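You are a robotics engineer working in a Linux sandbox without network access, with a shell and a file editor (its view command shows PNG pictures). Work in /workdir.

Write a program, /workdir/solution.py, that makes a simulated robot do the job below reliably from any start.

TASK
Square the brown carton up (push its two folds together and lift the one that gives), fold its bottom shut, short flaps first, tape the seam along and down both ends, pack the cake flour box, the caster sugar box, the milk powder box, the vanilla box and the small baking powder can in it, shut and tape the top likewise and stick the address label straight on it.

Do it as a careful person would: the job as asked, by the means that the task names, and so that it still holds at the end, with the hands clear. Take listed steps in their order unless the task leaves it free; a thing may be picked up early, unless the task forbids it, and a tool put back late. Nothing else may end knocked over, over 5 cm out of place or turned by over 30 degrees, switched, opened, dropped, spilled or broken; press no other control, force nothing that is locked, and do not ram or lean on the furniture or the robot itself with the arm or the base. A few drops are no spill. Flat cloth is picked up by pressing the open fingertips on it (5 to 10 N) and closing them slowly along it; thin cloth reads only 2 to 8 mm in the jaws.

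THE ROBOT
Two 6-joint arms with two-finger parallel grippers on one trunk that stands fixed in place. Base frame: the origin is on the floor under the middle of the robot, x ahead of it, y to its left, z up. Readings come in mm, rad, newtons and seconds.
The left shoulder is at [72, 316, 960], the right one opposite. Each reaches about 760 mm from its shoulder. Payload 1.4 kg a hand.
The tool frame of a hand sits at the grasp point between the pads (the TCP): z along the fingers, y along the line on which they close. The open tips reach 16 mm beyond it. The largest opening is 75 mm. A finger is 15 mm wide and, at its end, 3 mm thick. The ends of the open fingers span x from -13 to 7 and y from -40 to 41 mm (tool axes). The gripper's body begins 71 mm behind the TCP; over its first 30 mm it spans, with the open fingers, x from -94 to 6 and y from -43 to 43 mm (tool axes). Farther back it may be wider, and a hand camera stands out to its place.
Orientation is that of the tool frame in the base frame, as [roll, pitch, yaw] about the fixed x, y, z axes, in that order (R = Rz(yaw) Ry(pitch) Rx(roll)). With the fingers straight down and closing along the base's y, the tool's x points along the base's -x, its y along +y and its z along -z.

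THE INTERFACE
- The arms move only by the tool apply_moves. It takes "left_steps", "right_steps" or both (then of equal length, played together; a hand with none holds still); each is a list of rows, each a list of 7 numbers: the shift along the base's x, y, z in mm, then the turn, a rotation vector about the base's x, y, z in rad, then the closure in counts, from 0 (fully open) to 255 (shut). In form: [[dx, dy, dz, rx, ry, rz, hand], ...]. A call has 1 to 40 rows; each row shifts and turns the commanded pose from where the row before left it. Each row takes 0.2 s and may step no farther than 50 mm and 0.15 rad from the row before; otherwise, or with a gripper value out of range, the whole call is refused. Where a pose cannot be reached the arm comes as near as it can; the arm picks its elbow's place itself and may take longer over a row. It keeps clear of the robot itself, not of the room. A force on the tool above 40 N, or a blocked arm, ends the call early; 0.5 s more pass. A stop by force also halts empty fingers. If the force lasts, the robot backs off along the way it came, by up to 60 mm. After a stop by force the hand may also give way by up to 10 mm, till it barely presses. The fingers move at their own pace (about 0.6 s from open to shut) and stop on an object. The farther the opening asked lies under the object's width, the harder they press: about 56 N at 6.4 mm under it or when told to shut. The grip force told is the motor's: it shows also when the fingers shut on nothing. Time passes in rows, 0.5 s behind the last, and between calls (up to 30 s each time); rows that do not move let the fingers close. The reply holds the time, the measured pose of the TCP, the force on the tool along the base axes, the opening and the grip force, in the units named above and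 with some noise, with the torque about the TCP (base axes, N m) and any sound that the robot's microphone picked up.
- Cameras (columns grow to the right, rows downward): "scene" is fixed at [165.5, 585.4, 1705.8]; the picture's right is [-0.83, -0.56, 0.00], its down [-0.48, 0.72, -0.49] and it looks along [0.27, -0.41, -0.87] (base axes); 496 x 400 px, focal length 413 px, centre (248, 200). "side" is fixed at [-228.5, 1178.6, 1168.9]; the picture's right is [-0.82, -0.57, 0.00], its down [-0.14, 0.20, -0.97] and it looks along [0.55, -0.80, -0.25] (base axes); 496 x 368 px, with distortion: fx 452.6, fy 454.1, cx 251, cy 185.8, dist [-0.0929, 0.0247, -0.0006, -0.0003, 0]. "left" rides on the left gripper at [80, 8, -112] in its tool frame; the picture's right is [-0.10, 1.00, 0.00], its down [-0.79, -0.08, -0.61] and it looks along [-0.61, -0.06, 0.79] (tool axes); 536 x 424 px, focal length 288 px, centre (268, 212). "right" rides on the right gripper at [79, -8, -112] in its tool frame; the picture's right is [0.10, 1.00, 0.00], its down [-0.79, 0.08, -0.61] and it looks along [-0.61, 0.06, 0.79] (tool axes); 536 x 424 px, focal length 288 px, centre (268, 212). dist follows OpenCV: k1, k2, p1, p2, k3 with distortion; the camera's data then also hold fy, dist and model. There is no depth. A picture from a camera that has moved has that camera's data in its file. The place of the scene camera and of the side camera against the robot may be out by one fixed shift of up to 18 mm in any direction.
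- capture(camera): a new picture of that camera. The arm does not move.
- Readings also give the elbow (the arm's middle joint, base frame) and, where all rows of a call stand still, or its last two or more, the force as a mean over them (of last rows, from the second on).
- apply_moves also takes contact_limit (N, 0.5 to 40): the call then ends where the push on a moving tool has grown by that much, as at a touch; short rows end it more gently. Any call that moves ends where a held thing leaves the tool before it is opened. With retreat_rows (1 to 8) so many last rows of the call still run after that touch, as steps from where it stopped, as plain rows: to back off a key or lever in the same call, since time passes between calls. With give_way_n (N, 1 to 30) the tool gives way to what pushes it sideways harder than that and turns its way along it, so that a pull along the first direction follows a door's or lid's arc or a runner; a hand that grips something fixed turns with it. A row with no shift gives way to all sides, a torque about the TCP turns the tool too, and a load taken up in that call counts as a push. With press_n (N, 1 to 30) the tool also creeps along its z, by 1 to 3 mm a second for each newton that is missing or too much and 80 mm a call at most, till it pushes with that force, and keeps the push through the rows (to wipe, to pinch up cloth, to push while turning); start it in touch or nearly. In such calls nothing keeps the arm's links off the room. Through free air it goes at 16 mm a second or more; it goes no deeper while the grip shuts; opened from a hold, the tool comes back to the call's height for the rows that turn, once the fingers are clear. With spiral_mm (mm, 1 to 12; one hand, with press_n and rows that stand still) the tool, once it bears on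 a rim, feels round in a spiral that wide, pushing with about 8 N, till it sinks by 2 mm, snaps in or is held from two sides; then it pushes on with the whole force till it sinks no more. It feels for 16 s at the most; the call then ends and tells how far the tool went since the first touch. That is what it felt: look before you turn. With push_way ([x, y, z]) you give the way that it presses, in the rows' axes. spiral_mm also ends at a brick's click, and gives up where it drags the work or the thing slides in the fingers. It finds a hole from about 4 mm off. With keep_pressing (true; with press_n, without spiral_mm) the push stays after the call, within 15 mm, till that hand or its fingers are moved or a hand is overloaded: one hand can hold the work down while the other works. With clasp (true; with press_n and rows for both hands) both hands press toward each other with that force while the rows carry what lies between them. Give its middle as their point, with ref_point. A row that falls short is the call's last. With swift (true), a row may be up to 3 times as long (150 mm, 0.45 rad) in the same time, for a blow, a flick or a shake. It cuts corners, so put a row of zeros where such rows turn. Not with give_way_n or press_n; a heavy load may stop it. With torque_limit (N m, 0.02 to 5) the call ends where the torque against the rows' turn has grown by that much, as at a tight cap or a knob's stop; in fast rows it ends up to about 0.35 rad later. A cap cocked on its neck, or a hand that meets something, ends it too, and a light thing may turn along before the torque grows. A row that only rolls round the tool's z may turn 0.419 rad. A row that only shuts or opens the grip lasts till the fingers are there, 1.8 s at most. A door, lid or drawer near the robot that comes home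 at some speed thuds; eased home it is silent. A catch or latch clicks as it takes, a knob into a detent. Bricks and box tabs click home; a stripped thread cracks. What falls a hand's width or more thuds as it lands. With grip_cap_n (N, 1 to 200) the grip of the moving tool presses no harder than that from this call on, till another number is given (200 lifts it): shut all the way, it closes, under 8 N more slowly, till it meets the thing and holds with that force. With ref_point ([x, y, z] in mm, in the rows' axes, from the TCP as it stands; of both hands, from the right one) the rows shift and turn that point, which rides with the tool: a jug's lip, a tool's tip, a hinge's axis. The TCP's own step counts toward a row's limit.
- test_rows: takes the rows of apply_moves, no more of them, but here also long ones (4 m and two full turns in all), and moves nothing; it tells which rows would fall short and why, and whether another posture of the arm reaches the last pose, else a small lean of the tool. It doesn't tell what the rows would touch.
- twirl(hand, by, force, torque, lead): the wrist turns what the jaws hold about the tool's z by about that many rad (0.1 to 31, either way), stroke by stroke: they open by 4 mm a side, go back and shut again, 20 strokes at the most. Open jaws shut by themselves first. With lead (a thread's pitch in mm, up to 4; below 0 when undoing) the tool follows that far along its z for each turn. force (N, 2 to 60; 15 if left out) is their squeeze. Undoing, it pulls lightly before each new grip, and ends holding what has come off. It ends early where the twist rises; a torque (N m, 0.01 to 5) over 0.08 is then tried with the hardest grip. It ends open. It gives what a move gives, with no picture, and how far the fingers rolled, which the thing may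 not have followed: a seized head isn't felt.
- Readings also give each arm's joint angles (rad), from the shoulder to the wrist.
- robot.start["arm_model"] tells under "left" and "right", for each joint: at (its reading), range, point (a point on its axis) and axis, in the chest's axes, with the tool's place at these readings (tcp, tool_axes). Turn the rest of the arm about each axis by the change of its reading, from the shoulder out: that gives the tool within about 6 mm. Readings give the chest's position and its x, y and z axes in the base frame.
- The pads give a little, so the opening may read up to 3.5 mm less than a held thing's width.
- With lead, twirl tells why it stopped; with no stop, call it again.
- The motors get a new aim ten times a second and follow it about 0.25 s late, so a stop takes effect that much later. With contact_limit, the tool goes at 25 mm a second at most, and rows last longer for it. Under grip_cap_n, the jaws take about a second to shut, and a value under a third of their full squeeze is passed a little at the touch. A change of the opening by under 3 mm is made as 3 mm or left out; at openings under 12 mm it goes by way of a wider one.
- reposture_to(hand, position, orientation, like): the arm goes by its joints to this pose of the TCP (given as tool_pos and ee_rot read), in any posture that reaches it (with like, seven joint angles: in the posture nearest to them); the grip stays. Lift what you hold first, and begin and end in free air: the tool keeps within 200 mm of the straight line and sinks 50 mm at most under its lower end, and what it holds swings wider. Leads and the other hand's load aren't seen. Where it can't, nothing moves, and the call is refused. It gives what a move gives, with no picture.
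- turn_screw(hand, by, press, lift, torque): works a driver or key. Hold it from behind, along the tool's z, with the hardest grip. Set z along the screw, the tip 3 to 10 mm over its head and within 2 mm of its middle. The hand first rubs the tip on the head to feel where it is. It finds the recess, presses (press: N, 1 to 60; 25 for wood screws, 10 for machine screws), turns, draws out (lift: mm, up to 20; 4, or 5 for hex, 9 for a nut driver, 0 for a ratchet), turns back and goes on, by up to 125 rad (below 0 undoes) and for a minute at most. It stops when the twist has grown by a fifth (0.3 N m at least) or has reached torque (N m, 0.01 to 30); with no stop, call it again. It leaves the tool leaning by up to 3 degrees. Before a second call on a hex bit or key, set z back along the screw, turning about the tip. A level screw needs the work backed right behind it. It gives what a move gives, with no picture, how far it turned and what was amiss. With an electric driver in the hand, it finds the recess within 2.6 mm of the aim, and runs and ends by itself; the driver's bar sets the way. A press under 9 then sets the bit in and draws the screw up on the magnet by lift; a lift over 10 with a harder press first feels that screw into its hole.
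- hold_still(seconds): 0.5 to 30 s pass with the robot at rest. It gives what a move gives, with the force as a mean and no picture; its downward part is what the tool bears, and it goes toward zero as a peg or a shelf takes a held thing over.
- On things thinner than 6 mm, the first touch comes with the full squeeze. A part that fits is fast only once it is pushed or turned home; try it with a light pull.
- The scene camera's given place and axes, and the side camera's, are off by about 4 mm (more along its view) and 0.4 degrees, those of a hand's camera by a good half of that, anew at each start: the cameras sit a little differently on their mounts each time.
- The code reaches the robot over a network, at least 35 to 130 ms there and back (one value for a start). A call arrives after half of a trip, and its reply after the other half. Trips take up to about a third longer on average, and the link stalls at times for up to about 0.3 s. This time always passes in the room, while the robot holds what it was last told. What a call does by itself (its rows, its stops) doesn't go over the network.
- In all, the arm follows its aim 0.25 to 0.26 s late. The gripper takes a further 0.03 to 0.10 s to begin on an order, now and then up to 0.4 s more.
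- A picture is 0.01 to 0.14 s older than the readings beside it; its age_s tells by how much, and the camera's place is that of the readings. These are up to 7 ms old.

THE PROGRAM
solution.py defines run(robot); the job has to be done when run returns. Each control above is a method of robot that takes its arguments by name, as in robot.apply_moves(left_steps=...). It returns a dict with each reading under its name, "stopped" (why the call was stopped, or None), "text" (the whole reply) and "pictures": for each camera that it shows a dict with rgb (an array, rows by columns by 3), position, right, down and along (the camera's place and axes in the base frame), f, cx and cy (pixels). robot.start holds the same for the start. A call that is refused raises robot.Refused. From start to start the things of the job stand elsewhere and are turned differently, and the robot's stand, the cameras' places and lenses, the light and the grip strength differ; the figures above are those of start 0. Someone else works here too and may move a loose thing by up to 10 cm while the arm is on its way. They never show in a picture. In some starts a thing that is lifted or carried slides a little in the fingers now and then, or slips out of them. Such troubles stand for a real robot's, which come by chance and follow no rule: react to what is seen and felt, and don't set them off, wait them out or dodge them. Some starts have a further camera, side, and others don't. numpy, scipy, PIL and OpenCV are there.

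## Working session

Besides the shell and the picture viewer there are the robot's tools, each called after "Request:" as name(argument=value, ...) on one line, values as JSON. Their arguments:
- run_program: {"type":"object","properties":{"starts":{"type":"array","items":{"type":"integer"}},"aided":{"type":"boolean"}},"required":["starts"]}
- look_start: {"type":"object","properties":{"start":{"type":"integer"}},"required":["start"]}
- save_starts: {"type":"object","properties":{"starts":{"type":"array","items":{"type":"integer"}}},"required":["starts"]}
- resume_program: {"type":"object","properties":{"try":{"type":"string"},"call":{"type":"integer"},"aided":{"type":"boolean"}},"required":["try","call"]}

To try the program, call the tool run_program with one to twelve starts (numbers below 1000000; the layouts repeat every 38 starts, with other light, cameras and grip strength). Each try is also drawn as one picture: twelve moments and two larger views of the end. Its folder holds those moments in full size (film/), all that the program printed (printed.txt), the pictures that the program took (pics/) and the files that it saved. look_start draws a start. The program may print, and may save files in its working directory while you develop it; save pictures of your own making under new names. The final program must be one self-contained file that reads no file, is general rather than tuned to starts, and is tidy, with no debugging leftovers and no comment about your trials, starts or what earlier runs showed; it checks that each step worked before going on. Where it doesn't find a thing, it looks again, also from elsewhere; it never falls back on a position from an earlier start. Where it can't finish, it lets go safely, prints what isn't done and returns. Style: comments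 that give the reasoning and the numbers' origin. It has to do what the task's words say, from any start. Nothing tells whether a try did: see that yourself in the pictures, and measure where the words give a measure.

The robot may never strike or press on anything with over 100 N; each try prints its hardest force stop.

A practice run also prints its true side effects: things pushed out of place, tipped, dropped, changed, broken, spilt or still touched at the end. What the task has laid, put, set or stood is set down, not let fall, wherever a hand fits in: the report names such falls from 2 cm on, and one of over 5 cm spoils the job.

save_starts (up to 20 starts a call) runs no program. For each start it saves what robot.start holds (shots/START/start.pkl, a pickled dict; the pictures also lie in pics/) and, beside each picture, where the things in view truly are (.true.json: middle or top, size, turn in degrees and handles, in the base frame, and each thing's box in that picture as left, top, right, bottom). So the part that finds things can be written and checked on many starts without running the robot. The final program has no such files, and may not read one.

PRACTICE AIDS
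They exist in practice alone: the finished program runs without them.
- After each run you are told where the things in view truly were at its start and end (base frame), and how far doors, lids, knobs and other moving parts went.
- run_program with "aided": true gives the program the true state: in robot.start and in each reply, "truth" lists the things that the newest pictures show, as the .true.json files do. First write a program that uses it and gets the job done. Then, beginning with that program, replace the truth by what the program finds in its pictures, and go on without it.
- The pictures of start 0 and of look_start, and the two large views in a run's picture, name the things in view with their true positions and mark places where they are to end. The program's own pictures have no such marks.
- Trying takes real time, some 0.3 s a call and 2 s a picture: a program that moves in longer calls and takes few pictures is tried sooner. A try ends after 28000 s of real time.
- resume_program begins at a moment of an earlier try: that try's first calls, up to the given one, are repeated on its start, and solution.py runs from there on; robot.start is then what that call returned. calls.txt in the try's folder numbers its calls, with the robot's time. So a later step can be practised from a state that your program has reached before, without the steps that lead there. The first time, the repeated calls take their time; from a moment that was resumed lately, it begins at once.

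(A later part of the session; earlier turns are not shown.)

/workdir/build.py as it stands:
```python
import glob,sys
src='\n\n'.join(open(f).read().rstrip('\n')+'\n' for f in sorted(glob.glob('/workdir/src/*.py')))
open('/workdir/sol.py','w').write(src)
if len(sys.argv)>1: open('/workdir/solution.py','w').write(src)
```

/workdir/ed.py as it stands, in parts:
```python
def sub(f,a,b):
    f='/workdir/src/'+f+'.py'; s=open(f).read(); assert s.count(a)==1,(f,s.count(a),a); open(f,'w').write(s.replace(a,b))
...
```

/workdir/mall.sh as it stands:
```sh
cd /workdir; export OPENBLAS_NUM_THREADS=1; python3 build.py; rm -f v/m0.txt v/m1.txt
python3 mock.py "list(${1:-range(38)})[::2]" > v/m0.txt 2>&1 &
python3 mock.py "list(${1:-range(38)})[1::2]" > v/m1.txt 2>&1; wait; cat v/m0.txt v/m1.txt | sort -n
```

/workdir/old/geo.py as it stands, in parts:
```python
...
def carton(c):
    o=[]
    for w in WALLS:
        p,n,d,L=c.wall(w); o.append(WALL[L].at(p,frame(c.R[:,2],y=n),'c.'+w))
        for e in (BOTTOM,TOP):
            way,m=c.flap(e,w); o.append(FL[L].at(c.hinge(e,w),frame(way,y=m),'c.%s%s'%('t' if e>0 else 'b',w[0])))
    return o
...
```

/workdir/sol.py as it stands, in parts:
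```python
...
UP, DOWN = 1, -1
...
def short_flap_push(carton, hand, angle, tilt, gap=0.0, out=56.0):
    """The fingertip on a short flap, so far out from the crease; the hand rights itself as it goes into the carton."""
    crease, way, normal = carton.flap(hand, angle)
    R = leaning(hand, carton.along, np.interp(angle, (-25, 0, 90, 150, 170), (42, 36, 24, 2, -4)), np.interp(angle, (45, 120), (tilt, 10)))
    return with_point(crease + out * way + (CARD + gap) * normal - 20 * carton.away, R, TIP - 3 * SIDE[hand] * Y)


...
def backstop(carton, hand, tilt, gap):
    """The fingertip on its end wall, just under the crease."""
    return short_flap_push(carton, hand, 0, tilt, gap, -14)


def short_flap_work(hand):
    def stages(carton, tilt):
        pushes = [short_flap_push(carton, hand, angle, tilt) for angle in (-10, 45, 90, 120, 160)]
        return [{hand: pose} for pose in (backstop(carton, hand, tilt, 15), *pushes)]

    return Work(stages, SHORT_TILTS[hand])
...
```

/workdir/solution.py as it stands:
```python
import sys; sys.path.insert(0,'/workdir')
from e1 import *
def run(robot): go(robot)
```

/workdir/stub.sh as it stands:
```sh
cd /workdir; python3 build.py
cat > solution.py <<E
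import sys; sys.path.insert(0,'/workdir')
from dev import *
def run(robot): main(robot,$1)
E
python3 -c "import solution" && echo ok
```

```bash
cd /workdir && cat > /tmp/p.py <<'E'
from ed import *
sub('i_shut','''        pushes = [short_flap_push(carton, hand, angle, tilt) for angle in (-10, 45, 90, 120, 160)]
        return [{hand: pose} for pose in (backstop(carton, hand, tilt, 15), *pushes)]
''','''        before = short_flap_push(carton, hand, min(carton.flaps[UP, hand], 0), tilt, 20, 61)
        pushes = [short_flap_push(carton, hand, angle, tilt) for angle in (45, 90, 120, 160)]
        return [{hand: pose} for pose in (before, backstop(carton, hand, tilt, 15), *pushes)]
''')
E
cat ed.py; python3 - < /tmp/p.py; python3 build.py; export OPENBLAS_NUM_THREADS=1; (python3 mock.py "[4]" v > v/m0.txt 2>&1 &) ; python3 mock.py "[1]" ; sleep 5; cat v/m0.txt
```

```text
def sub(f,a,b):
    f='/workdir/src/'+f+'.py'; s=open(f).read(); assert s.count(a)==1,(f,s.count(a),a); open(f,'w').write(s.replace(a,b))
def cut(f,a,b,new):
    """replace from the start of a up to the start of b (None: end)"""
    f='/workdir/src/'+f+'.py'; s=open(f).read(); assert s.count(a)==1,(f,s.count(a),a); i=s.index(a); j=len(s) if b is None else s.index(b,i+1); open(f,'w').write(s[:i]+new+s[j:])
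1 e184 from 385,63,102 398,150,81 382,120,120 370,120,120 406,120,110 370,120,80 | low | near powder(14, 20, 14, 22, 180, 0, 20) g6 r47 p=10 vanilla(11, 30, 4, 22, 180, 0, 30) g3 r90 p=10 SLIDE@crease=36 SLIDE@lay_label=0 | 72s
```

```bash
cd /workdir && sleep 20; cat v/m0.txt
```

```text
get_gun_ready 478,-29,60 0s 9 20.599999999999998
erect_carton 522,48,60 1s 31 77.4
stand_carton 418,40,115 49s 40 104.20000000000002
shut_bottom 418,40,115 4s 83 251.99999999999994
tape_bottom 442,20,115 7s 167 476.00000000000006
set_upright 418,-20,130 7s 178 506.4000000000001
pack_goods 418,-20,130 15s 265 729.9999999999992
shut_top 478,-40,110 9s 318 916.3999999999994
tape_top 478,-40,110 6s 401 1138.599999999999
stick_label 478,-40,75 2s 428 1217.7999999999993
put_gun_back 478,-40,75 0s 437 1239.1999999999994
4 e291 from 478,-29,60 522,48,60 418,40,115 418,-20,130 478,-40,110 478,-40,75 | low slide_gun(0, 10)=23 square_up(32,)=37 open_folds(-10, 33, 33)=8 handle(('far', 34, 20, 22),)=15 ready_for_short_flaps(22,)=55 ready_for_short_flaps(26,)=47 ready_for_short_flaps(22,)=55 ready_for_short_flaps(26,)=47 ready_for_short_flaps(22,)=55 ready_for_short_flaps(26,)=47 crease(74,)=22 crease(54,)=23 flatten(15,)=35 hold_shut(35,)=65 hold_shut(35,)=64 turn_over((20, 34),)=25 spread_long_flaps(33,)=74 spread_long_flaps(33,)=18 splay_short_flaps(12, 26)=27 ready_for_short_flaps(10,)=25 ready_for_short_flaps(36,)=12 ready_for_short_flaps(10,)=25 ready_for_short_flaps(36,)=12 ready_for_short_flaps(10,)=25 ready_for_short_flaps(26,)=16 crease(74,)=30 crease(10, 88)=28 crease(54,)=18 flatten(15,)=27 hold_shut(35,)=83 hold_shut(35,)=83 lay_label(35, 15)=42 press_label(32,)=51 slide_gun(0, 10)=23 | near flour(14, 0, -11, 14, 0, 14, 0) g10 r35 p=10 sugar(11, 0, -11, 22, 0, 0, 0) g1 r28 p=10 powder(14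, 20, 14, 22, 0, 0, 0) g6 r6 p=10 vanilla(11, 30, 4, 22, 0, 0, 0) g3 r25 p=10 powder(11, 10, 0, 22, 0, 0, 0) g9 r46 p=10 SLIDE@crease=63 SLIDE@lay_label=0 | 98s 437 1239.1999999999994 152
```

```bash
cd /workdir && cat dev.py && bash stub.sh "override=False" && cp sol.py v/sol_mock.py && (nice -n 19 bash mall.sh > v/mall.txt 2>&1 &)
```

```text
# development harness: runs sol.STEPS with logging against the truth, checkpoints, saved views
import sys,pickle,os,glob,time,traceback
import numpy as np
np.set_printoptions(precision=1,suppress=True,linewidth=170)
import sol
from scipy.optimize import least_squares
cv2=sol.cv2; cv2.setNumThreads(1)
from sol import *
KNOWN=('clock','left_','right_','chest','left joints allow','right joints allow','stops so far')
OPT=dict(override=False,verbose=False,scene=False)
class Link:
    def __init__(s,robot,n=0): s.r=robot; s.start=robot.start; s.Refused=robot.Refused; s.n=n; s.truth={}; s.last={}; s.clock=robot.start.get('clock',0)
    def __getattr__(s,name):
        f=getattr(s.r,name)
        def call(**kw):
            try: r=f(**kw)
            except Exception as e: print('   ! refused',s.n,where(),str(e)[:200]); raise
            s.n+=1; s.clock=r.get('clock',s.clock)
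            if name=='capture': s.last={t['name']:t for t in r.get('truth') or []}; s.truth.update(s.last)
            else:
                s.truth={}
                x=[l for l in r['text'].split('\n') if not l.startswith(KNOWN)]
                if x: print('   !',s.n,where(),' | '.join(x)[:200],file=MOVES if all(l.startswith('heard: rip') or l=='heard: snap' for l in x) else sys.stdout)
            return r
        return call
SKIP={'call','send','play','follow','lead','lead_both','shift','grip','travel','settle','pictures','locate','locate_with','bring','approach','look','confirm','where','_follow','_locate','_look','_confirm','<lambda>','<listcomp>','<dictcomp>','_require','require','_choose','choose','go','_send'}
def where():
    f=sys._getframe(1)
    while f.f_back and f.f_code.co_name in SKIP: f=f.f_back
    return '%s:%d'%(f.f_code.co_name,f.f_lineno-f.f_code.co_firstlineno)
FR=[np.zeros(3),np.eye(3)]
def to_arm(p): return FR[1]@vec(*p)+FR[0]
TNAME={CAN:'small baking powder can',TAPE_GUN:'red tape gun',**{n:n for n in (FLOUR,SUGAR,MILK,VANILLA,ADDRESS)}}
def fit_frame(job,T):
    P=[(vec(*T[t]['centre']),job.things[n].p,n) for n,t in TNAME.items() if t in T and n in job.things]
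    if 'brown carton' in T: w=job.carton.wall(NEAR); P.append((vec(*T['brown carton']['centre']),w[0]+1.75*w[1],CARTON))
    r=lambda x:np.ravel([(rot(Z,x[2]+1e-9)@a-b)[:2]+x[:2] for a,b,_ in P])
    x=least_squares(r,np.zeros(3),loss='soft_l1').x; FR[:]=vec(*x[:2],0),rot(Z,x[2]+1e-9)
    print('frame',x,' '.join('%s(%.0f,%.0f)'%(p[2].split()[-2 if 'box' in p[2] else -1],*e) for p,e in zip(P,r(x).reshape(-1,2))))
def variants(c): return [c,c.ends_swapped(),c.faces_swapped(),c.faces_swapped().ends_swapped()]
WN={'front':NEAR,'back':FAR,'left':LEFT,'right':RIGHT}
def true_carton(T,guess):
    obs=[((UP if n.split()[3]=='bottom' else DOWN,WN[n.split()[2]]),to_arm(t['pivot']),FR[1]@vec(*t['axis']),t['now']) for n,t in T.items() if n.endswith('flap')]
    if len(obs)<2: return None
    w=[T['brown carton '+n]['now'] if n!='back wall' else 180-T['brown carton '+n]['now'] for n in ('left wall','right wall','back wall') if 'brown carton '+n in T]
    best=None
    for k,g in enumerate(variants(guess)):
        c=g.but(skew=w[0] if w else g.skew,flaps={**g.flaps,**{o[0]:o[3] for o in obs}})
        def res(x):
            d=c.changed(x); o=[]
            for (e,wl),p,a,_ in obs:
                cr,way,n=d.flap(wl,0,e); o+=[cr+1.75*n-p,60*(cross(n,way)-a)]
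            return np.r_[np.ravel(o),x[3:]*.005]
        s=least_squares(res,np.zeros(6)); cost=np.linalg.norm(s.x[3:])/57+np.abs(s.fun).max()/20
        if best is None or cost<best[0]:
            t=variants(c.changed(s.x))[k]; mark=variants(g.but(flaps={**dict.fromkeys(FLAPS,0),**{o[0]:1 for o in obs}}))[k]
            t.seen=[key for key in FLAPS if mark.flaps[key]]; t.has_skew=bool(w); t.res=np.abs(s.fun).max(); best=cost,t
    return best[1]
def true_thing(name,T,guess):
    if name==CARTON: return true_carton(T,guess)
    t=T.get(TNAME.get(name))
    if t:
        per=90 if name in(TAPE_GUN,ADDRESS) else 180; d=(t['yaw']+azimuth(FR[1][:,0])-azimuth(guess.R[:,0])+per/2)%per-per/2
        o=guess.at(to_arm(t['centre']),rot(Z,d+1e-9)@guess.R); o.tilt=t.get('tilt'); return o
def brief(c):
    if not isinstance(c,Carton): return '(%.0f,%.0f,%.0f) az%.0f'%(*c.p,azimuth(c.R[:,0]))
    return '(%.0f,%.0f,%.0f) az%.0f sk%.0f '%(*c.p,azimuth(c.along),c.skew)+','.join('%.0f'%c.flaps[UP,w] for w in WALLS)
def differ(c,t):
    e=(c.p-t.p); r=np.degrees(rotvec(c.R@t.R.T))
    if not isinstance(c,Carton): return 'd(%.0f,%.0f,%.0f) yaw%.1f tilt%s'%(*e,r[2],t.tilt),np.abs(e[:2]).max()>9 or abs(r[2])>6
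    f=[c.flaps[UP,w]-t.flaps[UP,w] if (UP,w) in t.seen else None for w in WALLS]
    low=[t.flaps[k] for k in t.seen if k[0]==DOWN and abs(t.flaps[k]-c.flaps[k])>5]
    return ('d(%.0f,%.0f,%.0f) r(%.0f,%.0f,%.1f) '%(*e,*r)+('sk%.0f '%(c.skew-t.skew) if t.has_skew else '')+','.join('?' if v is None else '%.0f'%v for v in f)+(' low%s'%low if low else ''),
            np.abs(e).max()>9 or abs(r[2])>4 or abs(c.skew-t.skew)>6 or max(abs(v or 0) for v in f)>9)
def bare(v):
    v=copy(v); v.__dict__={k:x for k,x in v.__dict__.items() if k not in('gradients','edge_maps')}; v.colour_maps={}; return v
VIEWS=[]
look0=Robot.look
def _look(s,hand):
    v=look0(s,hand); v.truth=s.link.last; v.n=s.link.n; v.tool=s.arm[hand].pose(); v.width=s.arm[hand].width; v.hold=s.hold; VIEWS.append(v)
    if sys._getframe(1).f_code.co_name in('measure_hold','pack','lay_label','take_label','test'): pickle.dump(dict(views=[bare(v)],things=dict(s.things),frame=list(FR),where=where(),packed=list(s.packed)),open('shot_%04d.pkl'%s.link.n,'wb'))
    return v
Robot.look=_look
def record(kind,job,**k):
    things={n:t for n,t in job.things.items()}
    pickle.dump(dict(views=[bare(v) for v in VIEWS],things=things,frame=list(FR),where=where(),**k),open('%s_%04d.pkl'%(kind,job.link.n),'wb'))
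merit0=sol.merit; MER=[]
def _merit(*a): m=merit0(*a); MER.append(m); return m
sol.merit=_merit
locate0=Job.locate
def _locate(s,name,*g,**k):
    VIEWS.clear(); MER.clear(); guess=g[0] if g else s.things[name]; t0=time.process_time()
    try: c=locate0(s,name,*g,**k); err=None
    except Trouble as e: c,err=guess,e
    t1=time.process_time()-t0
    if OPT['scene']: s.link.capture(camera='scene')
    t=true_thing(name,s.link.truth,c); d,bad=differ(c,t) if t else ('',False)
    print('#%d %s %s %s m%.2f/%dv %.0fs %s%s'%(s.link.n,where(),name.split()[-2 if 'box' in name else -1],brief(c),max(MER or [0]),len(VIEWS),t1,d,' BAD' if bad or err else ''))
    record('loc',s,name=name,guesses=g or (guess,),result=c,true=t)
    if OPT['override'] and t and (bad or err):
        s.note(name,t); return t
    if err: raise err
    return c
Job.locate=_locate
confirm0=Job.confirm
def _confirm(s,name,*hands):
    VIEWS.clear(); MER.clear(); c=s.things[name]; err=None
    try: confirm0(s,name,*hands)
    except Trouble as e: err=e
    t=true_thing(name,s.link.truth,c); d,bad=differ(c,t) if t else ('',False)
    if err or bad or OPT['verbose']: print('   c',s.link.n,where(),np.round(np.array(MER)*100),d,err or '')
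    record('con',s,name=name,true=t,merit=list(MER))
    if err and not(OPT['override'] and not bad): raise err
Job.confirm=_confirm
follow0=Robot.follow
def _follow(s,paths,*a,**k):
    try: follow0(s,paths,*a,**k)
    finally:
        o=''
        for h in paths:
            m=s.arm[h]; p,R=m.pose(); o+=' %s%s e%s r%s F%s w%.1f'%(h[0],np.int32(np.round(m.point(m.touch))),np.int32(np.round(m.point(m.touch)-m.aim[0]-m.aim[1]@m.touch)),np.int32(np.round(np.degrees(rotvec(R@m.aim[1].T)))),np.int32(np.round(m.force)),m.width)
        print(s.link.n,where(),o,file=MOVES)
Robot.follow=_follow
send0=Robot.send; LAG=[]
def _send(s,commands,**k):
    try: send0(s,commands,**k)
    finally:
        for h in commands:
            a=s.arm[h]; LAG.append(dict(n=s.link.n,where=where(),hand=h,rows=np.float32([joints_for(h,*c[:2])[0] for c in commands[h]]),q=a.q,way=a.way.copy(),bias=a.bias.copy(),load=a.load,push=a.push,touch=a.touch,force=a.force,aim=a.reading_for(a.aim),stopped=s.reading.get('stopped')))
Robot.send=_send
tape0=sol.tape_on
def _tape(views,points,across,normal):
    r=tape0(views,points,across,normal); print('   tape',''.join('#' if x else '.' for x in r),end='\n' if normal[2]<.5 or sys._getframe(1).f_code.co_name=='find_rolled' else '')
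    pickle.dump(dict(views=[bare(v) for v in views],args=(points,across,normal)),open('tape_%04d_%d.pkl'%(views[-1].n,normal[2]>.5),'wb')); return r
sol.tape_on=_tape
hold0=sol.measure_hold
def _hold(job):
    MER.clear(); hold0(job); p,R=job.hold; g=hold_of(GUN,gun_grasp(GUN)); d=p+R@ROLLER-g[0]-g[1]@ROLLER
    print('   hold',job.link.n,'m%.2f'%max(MER),d,file=MOVES if np.abs(d).max()<8 and max(MER)>.3 else sys.stdout)
sol.measure_hold=_hold
inside0=sol.look_inside
def _inside(job,name):
    VIEWS.clear(); MER.clear(); inside0(job,name); r=name in job.packed; t=job.link.last.get(TNAME[name]); c=job.carton
    print('   inside',job.link.n,name.split()[-2],r,'m%.2f/%dv'%(max(MER),len(VIEWS)),t and ((to_arm(t['centre'])-slot(c,name).p)@np.column_stack([c.along,c.away,Z]),t.get('tilt')))
    record('ins',job,name=name,packed=list(job.packed)); return r
sol.look_inside=_inside
choose0=Job.choose
def _choose(s,work,thing=None):
    e,c=s.best_choice(work,thing or s.carton)
    if e<3: print('   low',where(),c,round(e))
    return choose0(s,work,thing)
Job.choose=_choose
def save_ck(job,k):
    job.grip({h:a.grip for h,a in job.arm.items()},wait=1)
    d={a:b for a,b in job.__dict__.items() if a not in('link','reading')}
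    pickle.dump((job.link.n,d,list(FR)),open('ck_%d.pkl'%k,'wb')); print('== ck%d call %d t%.0f'%(k,job.link.n,job.link.clock))
def begin(robot,frm=None,**opt):
    global MOVES
    OPT.update(opt); sys.stdout=open('log.txt','w',buffering=1); MOVES=open('moves.txt','w',buffering=1)
    if frm is None: return Job(Link(robot)),0
    run_,k=frm; n,d,fr=pickle.load(open(glob.glob(f'/workdir/runs/{run_}*')[0]+f'/ck_{k}.pkl','rb')); FR[:]=fr
    L=Link(robot,n); L.start=pickle.load(open('/workdir/shots/0/start.pkl','rb')); job=Job(L); job.__dict__.update(d); job.reading=robot.start
    for h,a in job.arm.items():
        old=a.read_pose[0]; a.read(robot.start); assert np.linalg.norm(old-a.read_pose[0])<8,'RESUME MISMATCH'
    return job,k
def main(robot,frm=None,upto=99,steps=None,**opt):
    job,k0=begin(robot,frm,**opt)
    for k,(name,step) in enumerate(STEPS):
        if k<k0 or k>=upto or (steps and k not in steps): continue
        t=time.process_time(); VIEWS.clear(); MER.clear()
        try: step(job)
        except Exception as e:
            print('FAILED',name,repr(e),[f'{f.name}:{f.lineno}' for f in traceback.extract_tb(sys.exc_info()[2])][1:]); job.link.capture(camera='scene'); break
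        finally:
            pickle.dump(LAG,open('lag.pkl','wb'))
            if k==0:
                T={t['name']:t for t in robot.start.get('truth',[])}
                for v in VIEWS: T.update(v.truth)
                if T and CARTON in job.things: fit_frame(job,T)
                record('survey',job); print('edge',job.table_edge,'views',len(VIEWS),'carton',CARTON in job.things and brief(job.carton))
        print('-- %s cpu %.0fs'%(name,time.process_time()-t),end=' '); save_ck(job,k+1)
    return job
ok
```

Request:
run_program(starts=[115,118,123,127,131,136,141,146], aided=true)

```text
start 115: the program ran to its end; ended at 1859 s after 906 calls; force stops 0; side effects: none; picture: runs/086_start115/film.png
truly, at the start (base frame, mm): brown carton middle [369.0, 136.0, 742.0], turned -78.0 degrees; cake flour box middle [316.0, 605.0, 764.0], turned 9.0 degrees; brown carton inside top [326.0, 127.0, 818.0], turned -78.0 degrees; caster sugar box middle [329.0, 521.0, 761.0], turned 9.0 degrees; milk powder box middle [296.0, 438.0, 759.0], turned 9.0 degrees; vanilla box middle [312.0, 371.0, 758.0], turned 9.0 degrees; small baking powder can middle [403.0, 421.0, 764.0], turned 9.0 degrees; address label middle [306.0, -392.0, 823.0], turned -92.0 degrees; label feeder middle [332.0, -393.0, 785.0], turned -92.0 degrees; tape board middle [393.0, -322.0, 744.0], turned -92.0 degrees; red tape gun middle [399.0, -247.0, 777.0], turned -2.0 degrees; white goods tray middle [333.0, 496.0, 746.0], turned 9.0 degrees; brown carton right bottom flap middle [325.0, -63.0, 744.0], turned to -0.0 degrees (shut 90.0, open 0.0); brown carton left bottom flap middle [279.0, 152.0, 748.0], turned to 0.0 degrees (shut 90.0, open 0.0); brown carton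 left wall middle [362.0, 170.0, 748.0], turned to 2.0 degrees (shut 90.0, open 0.0); brown carton back bottom flap middle [314.0, -29.0, 751.0], turned to 0.0 degrees (shut 90.0, open 0.0)
truly, at the end (base frame, mm): brown carton middle [447.0, 138.0, 792.0], turned -94.0 degrees; cake flour box middle [331.0, 101.0, 768.0], turned 84.0 degrees; brown carton inside top [371.0, 143.0, 748.0], turned -94.0 degrees; caster sugar box middle [406.0, 96.0, 765.0], turned 87.0 degrees; milk powder box middle [411.0, 190.0, 762.0], turned 88.0 degrees; vanilla box middle [339.0, 214.0, 761.0], turned 86.0 degrees; small baking powder can middle [335.0, 134.0, 805.0], turned 169.0 degrees; address label middle [407.0, 137.0, 845.0], turned -4.0 degrees; white goods tray middle [333.0, 496.0, 746.0], turned 9.0 degrees; label feeder middle [332.0, -393.0, 785.0], turned -92.0 degrees; red tape gun middle [403.0, -245.0, 777.0], turned -2.0 degrees; brown carton left wall middle [377.0, 254.0, 792.0], turned to 89.5 degrees (shut 90.0, open 0.0); tape board middle [393.0, -322.0, 744.0], turned -92.0 degrees; brown carton left top flap middle [375.0, 216.0, 839.0], turned to 89.9 degrees (shut 90.0, open 0.0); brown carton left bottom flap middle [375.0, 216.0, 745.0], turned to 89.7 degrees (shut 90.0, open 0.0); brown carton back top flap middle [332.0, 144.0, 843.0], turned to 90.2 degrees (shut 90.0, open 0.0)
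truly, parts that move: brown carton right bottom flap turns from 90 (shut) to 0 (open) degrees: -0 at the start, -0 to 147.5 on the way, 89.9 at the end; brown carton left bottom flap turns from 90 (shut) to 0 (open) degrees: 0 at the start, 0 to 142.2 on the way, 89.7 at the end; brown carton left wall turns from 90 (shut) to 0 (open) degrees: 2 at the start, 2 to 135 on the way, 89.5 at the end; brown carton back bottom flap turns from 90 (shut) to 0 (open) degrees: 0 at the start, -17.6 to 90.3 on the way, 90 at the end; brown carton left top flap turns from 90 (shut) to 0 (open) degrees: 0 at the start, -62.3 to 126.8 on the way, 89.9 at the end; brown carton front top flap turns from 90 (shut) to 0 (open) degrees: 0 at the start, -23.2 to 90.3 on the way, 90.3 at the end; brown carton front bottom flap turns from 90 (shut) to 0 (open) degrees: 0 at the start, -0.8 to 90.3 on the way, 90 at the end; brown carton right wall turns from 90 (shut) to 0 (open) degrees: 2 at the start, 2 to 135 on the way, 89.5 at the end

start 118: the program ran to its end; ended at 2003 s after 992 calls; force stops 0; side effects: none; picture: runs/086_start118/film.png
truly, at the start (base frame, mm): brown carton middle [515.0, 36.0, 742.0], turned -120.0 degrees; cake flour box middle [607.0, 319.0, 764.0], turned -90.0 degrees; brown carton inside top [477.0, 58.0, 818.0], turned -120.0 degrees; caster sugar box middle [522.0, 318.0, 761.0], turned -90.0 degrees; milk powder box middle [444.0, 363.0, 759.0], turned -90.0 degrees; vanilla box middle [376.0, 357.0, 758.0], turned -90.0 degrees; small baking powder can middle [412.0, 259.0, 764.0], turned -90.0 degrees; address label middle [410.0, -506.0, 823.0], turned -90.0 degrees; brown carton back bottom flap middle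 [363.0, -49.0, 751.0], turned to 0.0 degrees (shut 90.0, open 0.0); brown carton right bottom flap middle [349.0, -82.0, 744.0], turned to -0.0 degrees (shut 90.0, open 0.0); brown carton back wall middle [440.0, -94.0, 751.0], turned to 178.0 degrees (shut 90.0, open 0.0); brown carton front bottom flap middle [439.0, 80.0, 742.0], turned to 0.0 degrees (shut 90.0, open 0.0); brown carton left bottom flap middle [460.0, 109.0, 748.0], turned to 0.0 degrees (shut 90.0, open 0.0); brown carton back top flap middle [517.0, -138.0, 751.0], turned to 0.0 degrees (shut 90.0, open 0.0); brown carton left wall middle [533.0, 66.0, 748.0], turned to 2.0 degrees (shut 90.0, open 0.0); white goods tray middle [497.0, 318.0, 746.0], turned -90.0 degrees
truly, at the end (base frame, mm): brown carton middle [561.0, -79.0, 792.0], turned -104.0 degrees; cake flour box middle [442.0, -96.0, 768.0], turned 76.0 degrees; brown carton inside top [487.0, -61.0, 748.0], turned -104.0 degrees; caster sugar box middle [508.0, -112.0, 765.0], turned 75.0 degrees; milk powder box middle [528.0, -24.0, 762.0], turned 75.0 degrees; vanilla box middle [462.0, 8.0, 761.0], turned 76.0 degrees; small baking powder can middle [452.0, -60.0, 805.0], turned 86.0 degrees; address label middle [524.0, -72.0, 845.0], turned -14.0 degrees; label feeder middle [436.0, -506.0, 785.0], turned -90.0 degrees; red tape gun middle [493.0, -354.0, 777.0], turned 0.0 degrees; tape board middle [495.0, -435.0, 744.0], turned -90.0 degrees; brown carton right top flap middle [468.0, -133.0, 839.0], turned to 89.9 degrees (shut 90.0, open 0.0); brown carton right wall middle [459.0, -170.0, 792.0], turned to 89.3 degrees (shut 90.0, open 0.0); white goods tray middle [497.0, 318.0, 746.0], turned -90.0 degrees; brown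 carton back top flap middle [449.0, -53.0, 843.0], turned to 90.3 degrees (shut 90.0, open 0.0); brown carton right bottom flap middle [468.0, -133.0, 745.0], turned to 89.7 degrees (shut 90.0, open 0.0)
truly, parts that move: brown carton back bottom flap turns from 90 (shut) to 0 (open) degrees: 0 at the start, -2.4 to 90.3 on the way, 90 at the end; brown carton right bottom flap turns from 90 (shut) to 0 (open) degrees: -0 at the start, -0 to 146.8 on the way, 89.7 at the end; brown carton back wall turns from 90 (shut) to 0 (open) degrees: 178 at the start, 45 to 178 on the way, 90.7 at the end; brown carton front bottom flap turns from 90 (shut) to 0 (open) degrees: 0 at the start, -1.3 to 90.3 on the way, 90 at the end; brown carton left bottom flap turns from 90 (shut) to 0 (open) degrees: 0 at the start, 0 to 139.9 on the way, 89.7 at the end; brown carton back top flap turns from 90 (shut) to 0 (open) degrees: 0 at the start, -17.9 to 90.3 on the way, 90.3 at the end; brown carton left wall turns from 90 (shut) to 0 (open) degrees: 2 at the start, 2 to 135 on the way, 89.3 at the end; brown carton right top flap turns from 90 (shut) to 0 (open) degrees: -0 at the start, -68.4 to 122.8 on the way, 89.9 at the end

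start 123: the program ran to its end; ended at 1712 s after 883 calls; force stops 0; side effects: none; picture: runs/086_start123/film.png
truly, at the start (base frame, mm): brown carton middle [491.0, 126.0, 742.0], turned -115.0 degrees; cake flour box middle [444.0, 370.0, 764.0], turned 179.0 degrees; brown carton inside top [451.0, 145.0, 818.0], turned -115.0 degrees; caster sugar box middle [445.0, 455.0, 761.0], turned 179.0 degrees; milk powder box middle [491.0, 532.0, 759.0], turned 179.0 degrees; vanilla box middle [487.0, 600.0, 758.0], turned 179.0 degrees; small baking powder can middle [389.0, 566.0, 764.0], turned 179.0 degrees; address label middle [453.0, -401.0, 823.0], turned -79.0 degrees; brown carton back bottom flap middle [347.0, 28.0, 751.0], turned to 0.0 degrees (shut 90.0, open 0.0); brown carton right bottom flap middle [336.0, -5.0, 744.0], turned to -0.0 degrees (shut 90.0, open 0.0); brown carton back wall middle [427.0, -10.0, 751.0], turned to 178.0 degrees (shut 90.0, open 0.0); brown carton front bottom flap middle [411.0, 164.0, 742.0], turned to 0.0 degrees (shut 90.0, open 0.0); brown carton back top flap middle [508.0, -47.0, 751.0], turned to 0.0 degrees (shut 90.0, open 0.0); brown carton left bottom flap middle [429.0, 194.0, 748.0], turned to 0.0 degrees (shut 90.0, open 0.0); white goods tray middle [446.0, 480.0, 746.0], turned 179.0 degrees; brown carton left wall middle [506.0, 158.0, 748.0], turned to 2.0 degrees (shut 90.0, open 0.0)
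truly, at the end (base frame, mm): brown carton middle [536.0, 45.0, 792.0], turned -97.0 degrees; cake flour box middle [419.0, 14.0, 768.0], turned -96.0 degrees; brown carton inside top [460.0, 55.0, 748.0], turned -97.0 degrees; caster sugar box middle [487.0, 7.0, 765.0], turned -99.0 degrees; milk powder box middle [495.0, 92.0, 762.0], turned -100.0 degrees; vanilla box middle [425.0, 121.0, 761.0], turned -98.0 degrees; small baking powder can middle [427.0, 45.0, 805.0], turned -39.0 degrees; address label middle [453.0, -401.0, 823.0], turned -79.0 degrees; white goods tray middle [446.0, 480.0, 746.0], turned 179.0 degrees; label feeder middle [478.0, -396.0, 785.0], turned -79.0 degrees; brown carton left wall middle [473.0, 165.0, 792.0], turned to 89.3 degrees (shut 90.0, open 0.0); tape board middle [523.0, -314.0, 744.0], turned -79.0 degrees; brown carton left top flap middle [469.0, 127.0, 839.0], turned to 90.0 degrees (shut 90.0, open 0.0); red tape gun middle [590.0, -270.0, 777.0], turned -53.0 degrees; brown carton left bottom flap middle [469.0, 127.0, 745.0], turned to 89.7 degrees (shut 90.0, open 0.0); brown carton back top flap middle [421.0, 58.0, 843.0], turned to 90.3 degrees (shut 90.0, open 0.0)
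truly, parts that move: brown carton back bottom flap turns from 90 (shut) to 0 (open) degrees: 0 at the start, -8.6 to 90.3 on the way, 90 at the end; brown carton right bottom flap turns from 90 (shut) to 0 (open) degrees: -0 at the start, -0 to 145.4 on the way, 89.7 at the end; brown carton back wall turns from 90 (shut) to 0 (open) degrees: 178 at the start, 45 to 178 on the way, 90.7 at the end; brown carton front bottom flap turns from 90 (shut) to 0 (open) degrees: 0 at the start, 0 to 90.3 on the way, 90 at the end; brown carton back top flap turns from 90 (shut) to 0 (open) degrees: 0 at the start, -19.1 to 90.3 on the way, 90.3 at the end; brown carton left bottom flap turns from 90 (shut) to 0 (open) degrees: 0 at the start, 0 to 142.2 on the way, 89.7 at the end; brown carton left wall turns from 90 (shut) to 0 (open) degrees: 2 at the start, 2 to 135 on the way, 89.3 at the end; brown carton right top flap turns from 90 (shut) to 0 (open) degrees: -0 at the start, -60.1 to 122.1 on the way, 90 at the end

start 127: the program ran to its end; ended at 1901 s after 939 calls; force stops 0; side effects: none; picture: runs/086_start127/film.png
truly, at the start (base frame, mm): brown carton middle [495.0, 93.0, 742.0], turned -85.0 degrees; cake flour box middle [605.0, 375.0, 764.0], turned -90.0 degrees; brown carton inside top [450.0, 89.0, 818.0], turned -85.0 degrees; caster sugar box middle [520.0, 375.0, 761.0], turned -90.0 degrees; milk powder box middle [443.0, 420.0, 759.0], turned -90.0 degrees; vanilla box middle [375.0, 415.0, 758.0], turned -90.0 degrees; small baking powder can middle [410.0, 317.0, 764.0], turned -90.0 degrees; address label middle [409.0, -441.0, 823.0], turned -87.0 degrees; label feeder middle [435.0, -440.0, 785.0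], turned -87.0 degrees; tape board middle [491.0, -365.0, 744.0], turned -87.0 degrees; red tape gun middle [491.0, -290.0, 777.0], turned 3.0 degrees; white goods tray middle [495.0, 375.0, 746.0], turned -90.0 degrees; brown carton right bottom flap middle [425.0, -99.0, 744.0], turned to -0.0 degrees (shut 90.0, open 0.0); brown carton back bottom flap middle [418.0, -64.0, 751.0], turned to 0.0 degrees (shut 90.0, open 0.0); brown carton right wall middle [509.0, -92.0, 744.0], turned to 2.0 degrees (shut 90.0, open 0.0)
truly, at the end (base frame, mm): brown carton middle [535.0, 48.0, 792.0], turned -100.0 degrees; cake flour box middle [426.0, 16.0, 767.0], turned 83.0 degrees; brown carton inside top [460.0, 62.0, 748.0], turned -100.0 degrees; caster sugar box middle [499.0, 8.0, 765.0], turned 78.0 degrees; milk powder box middle [513.0, 92.0, 762.0], turned -101.0 degrees; vanilla box middle [432.0, 118.0, 761.0], turned -100.0 degrees; small baking powder can middle [431.0, 47.0, 807.0], turned 94.0 degrees; address label middle [498.0, 54.0, 845.0], turned -10.0 degrees; label feeder middle [435.0, -440.0, 785.0], turned -87.0 degrees; white goods tray middle [495.0, 375.0, 746.0], turned -90.0 degrees; red tape gun middle [487.0, -284.0, 777.0], turned 3.0 degrees; tape board middle [491.0, -365.0, 744.0], turned -87.0 degrees; brown carton left wall middle [479.0, 172.0, 792.0], turned to 89.9 degrees (shut 90.0, open 0.0); brown carton right wall middle [440.0, -48.0, 792.0], turned to 89.9 degrees (shut 90.0, open 0.0); brown carton left top flap middle [473.0, 134.0, 839.0], turned to 89.9 degrees (shut 90.0, open 0.0); brown carton right top flap middle [447.0, -11.0, 839.0], turned to 89.9 degrees (shut 90.0, open 0.0)
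truly, parts that move: brown carton right bottom flap turns from 90 (shut) to 0 (open) degrees: -0 at the start, -0 to 147.2 on the way, 89.7 at the end; brown carton back bottom flap turns from 90 (shut) to 0 (open) degrees: 0 at the start, -2.7 to 90.3 on the way, 90 at the end; brown carton right wall turns from 90 (shut) to 0 (open) degrees: 2 at the start, 2 to 135 on the way, 89.9 at the end; brown carton left bottom flap turns from 90 (shut) to 0 (open) degrees: 0 at the start, -0.1 to 146 on the way, 89.7 at the end; brown carton left wall turns from 90 (shut) to 0 (open) degrees: 2 at the start, 2 to 135 on the way, 89.9 at the end; brown carton front bottom flap turns from 90 (shut) to 0 (open) degrees: 0 at the start, -1.3 to 90.3 on the way, 90 at the end; brown carton left top flap turns from 90 (shut) to 0 (open) degrees: 0 at the start, -57.9 to 123.4 on the way, 89.9 at the end; brown carton back wall turns from 90 (shut) to 0 (open) degrees: 178 at the start, 45 to 178 on the way, 90.1 at the end

start 131: the program ran to its end; ended at 1699 s after 848 calls; force stops 0; side effects: none; picture: runs/086_start131/film.png
truly, at the start (base frame, mm): brown carton middle [502.0, 124.0, 742.0], turned -91.0 degrees; cake flour box middle [475.0, 328.0, 764.0], turned -177.0 degrees; brown carton inside top [458.0, 125.0, 818.0], turned -91.0 degrees; caster sugar box middle [470.0, 413.0, 761.0], turned -177.0 degrees; milk powder box middle [510.0, 492.0, 759.0], turned -177.0 degrees; vanilla box middle [501.0, 560.0, 758.0], turned -177.0 degrees; small baking powder can middle [405.0, 519.0, 764.0], turned -177.0 degrees; address label middle [431.0, -364.0, 823.0], turned -87.0 degrees; label feeder middle [457.0, -363.0, 785.0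], turned -87.0 degrees; tape board middle [512.0, -288.0, 744.0], turned -87.0 degrees; red tape gun middle [512.0, -212.0, 777.0], turned 3.0 degrees; brown carton right bottom flap middle [413.0, -59.0, 744.0], turned to -0.0 degrees (shut 90.0, open 0.0); white goods tray middle [468.0, 438.0, 746.0], turned -177.0 degrees; brown carton back bottom flap middle [410.0, -23.0, 751.0], turned to 0.0 degrees (shut 90.0, open 0.0); brown carton right wall middle [498.0, -61.0, 744.0], turned to 2.0 degrees (shut 90.0, open 0.0); brown carton back wall middle [499.0, -25.0, 751.0], turned to 178.0 degrees (shut 90.0, open 0.0)
truly, at the end (base frame, mm): brown carton middle [505.0, 62.0, 792.0], turned -90.0 degrees; cake flour box middle [397.0, 11.0, 767.0], turned -88.0 degrees; brown carton inside top [428.0, 62.0, 748.0], turned -90.0 degrees; caster sugar box middle [477.0, 20.0, 765.0], turned -89.0 degrees; milk powder box middle [472.0, 106.0, 762.0], turned -88.0 degrees; vanilla box middle [392.0, 115.0, 761.0], turned -91.0 degrees; small baking powder can middle [398.0, 40.0, 807.0], turned -8.0 degrees; address label middle [467.0, 59.0, 845.0], turned 1.0 degrees; label feeder middle [457.0, -363.0, 785.0], turned -87.0 degrees; white goods tray middle [468.0, 438.0, 746.0], turned -177.0 degrees; red tape gun middle [509.0, -215.0, 777.0], turned 3.0 degrees; tape board middle [512.0, -288.0, 744.0], turned -87.0 degrees; brown carton right top flap middle [428.0, -13.0, 839.0], turned to 89.9 degrees (shut 90.0, open 0.0); brown carton right wall middle [428.0, -51.0, 792.0], turned to 89.6 degrees (shut 90.0, open 0.0); brown carton back top flap middle [390.0, 61.0, 843.0], turned to 90.2 degrees (shut 90.0, open 0.0); brown carton left wall middle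 [428.0, 173.0, 792.0], turned to 89.6 degrees (shut 90.0, open 0.0)
truly, parts that move: brown carton right bottom flap turns from 90 (shut) to 0 (open) degrees: -0 at the start, -0 to 148 on the way, 89.7 at the end; brown carton back bottom flap turns from 90 (shut) to 0 (open) degrees: 0 at the start, -17.7 to 90.3 on the way, 90 at the end; brown carton right wall turns from 90 (shut) to 0 (open) degrees: 2 at the start, 2 to 135 on the way, 89.6 at the end; brown carton back wall turns from 90 (shut) to 0 (open) degrees: 178 at the start, 45 to 178 on the way, 90.4 at the end; brown carton left bottom flap turns from 90 (shut) to 0 (open) degrees: 0 at the start, 0 to 143.1 on the way, 89.7 at the end; brown carton left wall turns from 90 (shut) to 0 (open) degrees: 2 at the start, 2 to 135 on the way, 89.6 at the end; brown carton front bottom flap turns from 90 (shut) to 0 (open) degrees: 0 at the start, -2.2 to 90.3 on the way, 90 at the end; brown carton left top flap turns from 90 (shut) to 0 (open) degrees: 0 at the start, -50.1 to 127.5 on the way, 89.9 at the end

start 136: the program ran to its end; ended at 1720 s after 874 calls; force stops 0; side effects: none; picture: runs/086_start136/film.png
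truly, at the start (base frame, mm): brown carton middle [365.0, 70.0, 742.0], turned -82.0 degrees; cake flour box middle [328.0, 282.0, 764.0], turned -177.0 degrees; brown carton inside top [321.0, 64.0, 818.0], turned -82.0 degrees; caster sugar box middle [324.0, 367.0, 761.0], turned -177.0 degrees; milk powder box middle [366.0, 446.0, 759.0], turned -177.0 degrees; vanilla box middle [357.0, 514.0, 758.0], turned -177.0 degrees; small baking powder can middle [261.0, 474.0, 764.0], turned -177.0 degrees; address label middle [290.0, -458.0, 823.0], turned -89.0 degrees; white goods tray middle [323.0, 392.0, 746.0], turned -177.0 degrees; brown carton front bottom flap middle [277.0, 58.0, 742.0], turned to 0.0 degrees (shut 90.0, open 0.0); brown carton left bottom flap middle [276.0, 93.0, 748.0], turned to 0.0 degrees (shut 90.0, open 0.0); brown carton left wall middle [360.0, 105.0, 748.0], turned to 2.0 degrees (shut 90.0, open 0.0); brown carton back bottom flap middle [299.0, -90.0, 751.0], turned to 0.0 degrees (shut 90.0, open 0.0); brown carton back wall middle [386.0, -78.0, 751.0], turned to 178.0 degrees (shut 90.0, open 0.0); brown carton left top flap middle [445.0, 117.0, 748.0], turned to 0.0 degrees (shut 90.0, open 0.0); brown carton front top flap middle [453.0, 83.0, 742.0], turned to 0.0 degrees (shut 90.0, open 0.0)
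truly, at the end (base frame, mm): brown carton middle [445.0, 33.0, 792.0], turned -92.0 degrees; cake flour box middle [343.0, -12.0, 767.0], turned -90.0 degrees; brown carton inside top [368.0, 36.0, 748.0], turned -92.0 degrees; caster sugar box middle [407.0, -13.0, 765.0], turned -92.0 degrees; milk powder box middle [418.0, 81.0, 762.0], turned -91.0 degrees; vanilla box middle [336.0, 96.0, 761.0], turned -92.0 degrees; address label middle [407.0, 31.0, 845.0], turned -1.0 degrees; white goods tray middle [323.0, 392.0, 746.0], turned -177.0 degrees; label feeder middle [316.0, -457.0, 785.0], turned -89.0 degrees; red tape gun middle [375.0, -308.0, 777.0], turned 1.0 degrees; tape board middle [374.0, -384.0, 744.0], turned -89.0 degrees; checked tea towel middle [607.0, 574.0, 762.0], its own corners [[524.0, 646.0, 745.0], [524.0, 513.0, 745.0], [680.0, 506.0, 780.0], [650.0, 646.0, 746.0]], 21% lying open; brown carton right wall middle [364.0, -76.0, 792.0], turned to 89.9 degrees (shut 90.0, open 0.0); brown carton left wall middle [371.0, 147.0, 792.0], turned to 89.9 degrees (shut 90.0, open 0.0); brown carton right top flap middle [366.0, -38.0, 839.0], turned to 89.9 degrees (shut 90.0, open 0.0); small blue tray middle [605.0, 575.0, 760.0], turned -90.0 degrees
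truly, parts that move: brown carton front bottom flap turns from 90 (shut) to 0 (open) degrees: 0 at the start, -0.2 to 90.4 on the way, 90 at the end; brown carton left bottom flap turns from 90 (shut) to 0 (open) degrees: 0 at the start, 0 to 142.4 on the way, 89.7 at the end; brown carton left wall turns from 90 (shut) to 0 (open) degrees: 2 at the start, 2 to 135 on the way, 89.9 at the end; brown carton back bottom flap turns from 90 (shut) to 0 (open) degrees: 0 at the start, -10 to 90.3 on the way, 90 at the end; brown carton back wall turns from 90 (shut) to 0 (open) degrees: 178 at the start, 45 to 178 on the way, 90.1 at the end; brown carton left top flap turns from 90 (shut) to 0 (open) degrees: 0 at the start, -51.4 to 127.8 on the way, 90 at the end; brown carton front top flap turns from 90 (shut) to 0 (open) degrees: 0 at the start, -22.3 to 90.3 on the way, 90.3 at the end; brown carton right bottom flap turns from 90 (shut) to 0 (open) degrees: -0 at the start, -0 to 148 on the way, 89.7 at the end

start 141: the program ran to its end; ended at 1821 s after 890 calls; force stops 0; side effects: none; picture: runs/086_start141/film.png
truly, at the start (base frame, mm): cake flour box middle [555.0, 475.0, 764.0], turned -90.0 degrees; brown carton inside top [422.0, 229.0, 818.0], turned -117.0 degrees; caster sugar box middle [470.0, 475.0, 761.0], turned -90.0 degrees; milk powder box middle [393.0, 520.0, 759.0], turned -90.0 degrees; vanilla box middle [325.0, 515.0, 758.0], turned -90.0 degrees; small baking powder can middle [360.0, 417.0, 764.0], turned -90.0 degrees; address label middle [361.0, -337.0, 823.0], turned -95.0 degrees; brown carton right bottom flap middle [302.0, 83.0, 744.0], turned to -0.0 degrees (shut 90.0, open 0.0);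 brown carton right wall middle [377.0, 44.0, 744.0], turned to 2.0 degrees (shut 90.0, open 0.0); brown carton back bottom flap middle [314.0, 116.0, 751.0], turned to 0.0 degrees (shut 90.0, open 0.0); brown carton back wall middle [393.0, 75.0, 751.0], turned to 178.0 degrees (shut 90.0, open 0.0); brown carton right top flap middle [453.0, 5.0, 744.0], turned to -0.0 degrees (shut 90.0, open 0.0); brown carton back top flap middle [472.0, 35.0, 751.0], turned to 0.0 degrees (shut 90.0, open 0.0); red tape gun middle [462.0, -198.0, 777.0], turned -5.0 degrees; brown carton front bottom flap middle [382.0, 249.0, 742.0], turned to 0.0 degrees (shut 90.0, open 0.0); tape board middle [452.0, -273.0, 744.0], turned -95.0 degrees
truly, at the end (base frame, mm): brown carton middle [520.0, 56.0, 792.0], turned -94.0 degrees; cake flour box middle [415.0, 13.0, 767.0], turned 87.0 degrees; brown carton inside top [443.0, 61.0, 748.0], turned -94.0 degrees; caster sugar box middle [483.0, 9.0, 765.0], turned 84.0 degrees; milk powder box middle [487.0, 100.0, 762.0], turned -94.0 degrees; vanilla box middle [410.0, 116.0, 761.0], turned -93.0 degrees; small baking powder can middle [420.0, 40.0, 807.0], turned 75.0 degrees; address label middle [481.0, 54.0, 845.0], turned -4.0 degrees; label feeder middle [387.0, -340.0, 785.0], turned -95.0 degrees; white goods tray middle [445.0, 475.0, 746.0], turned -90.0 degrees; tape board middle [452.0, -273.0, 744.0], turned -95.0 degrees; red tape gun middle [465.0, -199.0, 777.0], turned -6.0 degrees; brown carton right wall middle [435.0, -51.0, 792.0], turned to 89.5 degrees (shut 90.0, open 0.0); brown carton right top flap middle [438.0, -13.0, 839.0], turned to 89.9 degrees (shut 90.0, open 0.0); brown carton back top flap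 middle [404.0, 63.0, 843.0], turned to 90.2 degrees (shut 90.0, open 0.0); brown carton left wall middle [450.0, 172.0, 792.0], turned to 89.5 degrees (shut 90.0, open 0.0)
truly, parts that move: brown carton right bottom flap turns from 90 (shut) to 0 (open) degrees: -0 at the start, -0.1 to 149.5 on the way, 89.7 at the end; brown carton right wall turns from 90 (shut) to 0 (open) degrees: 2 at the start, 2 to 135 on the way, 89.5 at the end; brown carton back bottom flap turns from 90 (shut) to 0 (open) degrees: 0 at the start, -15.6 to 90.3 on the way, 90 at the end; brown carton back wall turns from 90 (shut) to 0 (open) degrees: 178 at the start, 45 to 178 on the way, 90.5 at the end; brown carton right top flap turns from 90 (shut) to 0 (open) degrees: -0 at the start, -62.1 to 98.8 on the way, 89.9 at the end; brown carton back top flap turns from 90 (shut) to 0 (open) degrees: 0 at the start, -17.9 to 90.3 on the way, 90.2 at the end; brown carton front bottom flap turns from 90 (shut) to 0 (open) degrees: 0 at the start, -2.2 to 90.4 on the way, 90 at the end; brown carton left bottom flap turns from 90 (shut) to 0 (open) degrees: 0 at the start, 0 to 143 on the way, 89.7 at the end

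start 146: the program ran to its end; ended at 1806 s after 918 calls; force stops 0; side effects: none; picture: runs/086_start146/film.png
truly, at the start (base frame, mm): brown carton middle [476.0, 78.0, 742.0], turned -76.0 degrees; cake flour box middle [406.0, 356.0, 764.0], turned 85.0 degrees; brown carton inside top [433.0, 67.0, 818.0], turned -76.0 degrees; caster sugar box middle [491.0, 349.0, 761.0], turned 85.0 degrees; milk powder box middle [564.0, 298.0, 759.0], turned 85.0 degrees; vanilla box middle [632.0, 297.0, 758.0], turned 85.0 degrees; small baking powder can middle [606.0, 398.0, 764.0], turned 85.0 degrees; address label middle [399.0, -419.0, 823.0], turned -95.0 degrees; brown carton front bottom flap middle [390.0, 56.0, 742.0], turned to 0.0 degrees (shut 90.0, open 0.0); brown carton back bottom flap middle [427.0, -89.0, 751.0], turned to 0.0 degrees (shut 90.0, open 0.0); brown carton left bottom flap middle [386.0, 91.0, 748.0], turned to 0.0 degrees (shut 90.0, open 0.0); white goods tray middle [516.0, 347.0, 746.0], turned 85.0 degrees; brown carton right bottom flap middle [439.0, -122.0, 744.0], turned to -0.0 degrees (shut 90.0, open 0.0); brown carton left wall middle [468.0, 112.0, 748.0], turned to 2.0 degrees (shut 90.0, open 0.0); brown carton back wall middle [513.0, -67.0, 751.0], turned to 178.0 degrees (shut 90.0, open 0.0); brown carton left top flap middle [550.0, 133.0, 748.0], turned to 0.0 degrees (shut 90.0, open 0.0)
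truly, at the end (base frame, mm): brown carton middle [532.0, -20.0, 792.0], turned -97.0 degrees; cake flour box middle [418.0, -51.0, 768.0], turned -97.0 degrees; brown carton inside top [456.0, -11.0, 748.0], turned -97.0 degrees; caster sugar box middle [485.0, -59.0, 765.0], turned -97.0 degrees; milk powder box middle [493.0, 29.0, 762.0], turned -98.0 degrees; vanilla box middle [419.0, 56.0, 761.0], turned 82.0 degrees; small baking powder can middle [424.0, -18.0, 805.0], turned -91.0 degrees; address label middle [493.0, -18.0, 845.0], turned -6.0 degrees; label feeder middle [425.0, -421.0, 785.0], turned -95.0 degrees; red tape gun middle [499.0, -282.0, 777.0], turned -6.0 degrees; tape board middle [491.0, -355.0, 744.0], turned -95.0 degrees; brown carton right top flap middle [447.0, -85.0, 839.0], turned to 90.0 degrees (shut 90.0, open 0.0); brown carton right wall middle [443.0, -123.0, 792.0], turned to 89.3 degrees (shut 90.0, open 0.0); white goods tray middle [516.0, 347.0, 746.0], turned 85.0 degrees; brown carton back top flap middle [417.0, -8.0, 843.0], turned to 90.3 degrees (shut 90.0, open 0.0); brown carton right bottom flap middle [447.0, -85.0, 745.0], turned to 89.7 degrees (shut 90.0, open 0.0)
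truly, parts that move: brown carton front bottom flap turns from 90 (shut) to 0 (open) degrees: 0 at the start, -2 to 90.3 on the way, 90 at the end; brown carton back bottom flap turns from 90 (shut) to 0 (open) degrees: 0 at the start, -5.2 to 90.3 on the way, 90 at the end; brown carton left bottom flap turns from 90 (shut) to 0 (open) degrees: 0 at the start, 0 to 142 on the way, 89.7 at the end; brown carton right bottom flap turns from 90 (shut) to 0 (open) degrees: -0 at the start, -0 to 148.7 on the way, 89.7 at the end; brown carton left wall turns from 90 (shut) to 0 (open) degrees: 2 at the start, 2 to 135 on the way, 89.3 at the end; brown carton back wall turns from 90 (shut) to 0 (open) degrees: 178 at the start, 45 to 178 on the way, 90.7 at the end; brown carton left top flap turns from 90 (shut) to 0 (open) degrees: 0 at the start, -52.6 to 128.7 on the way, 90 at the end; brown carton right wall turns from 90 (shut) to 0 (open) degrees: 2 at the start, 2 to 135 on the way, 89.3 at the end
```

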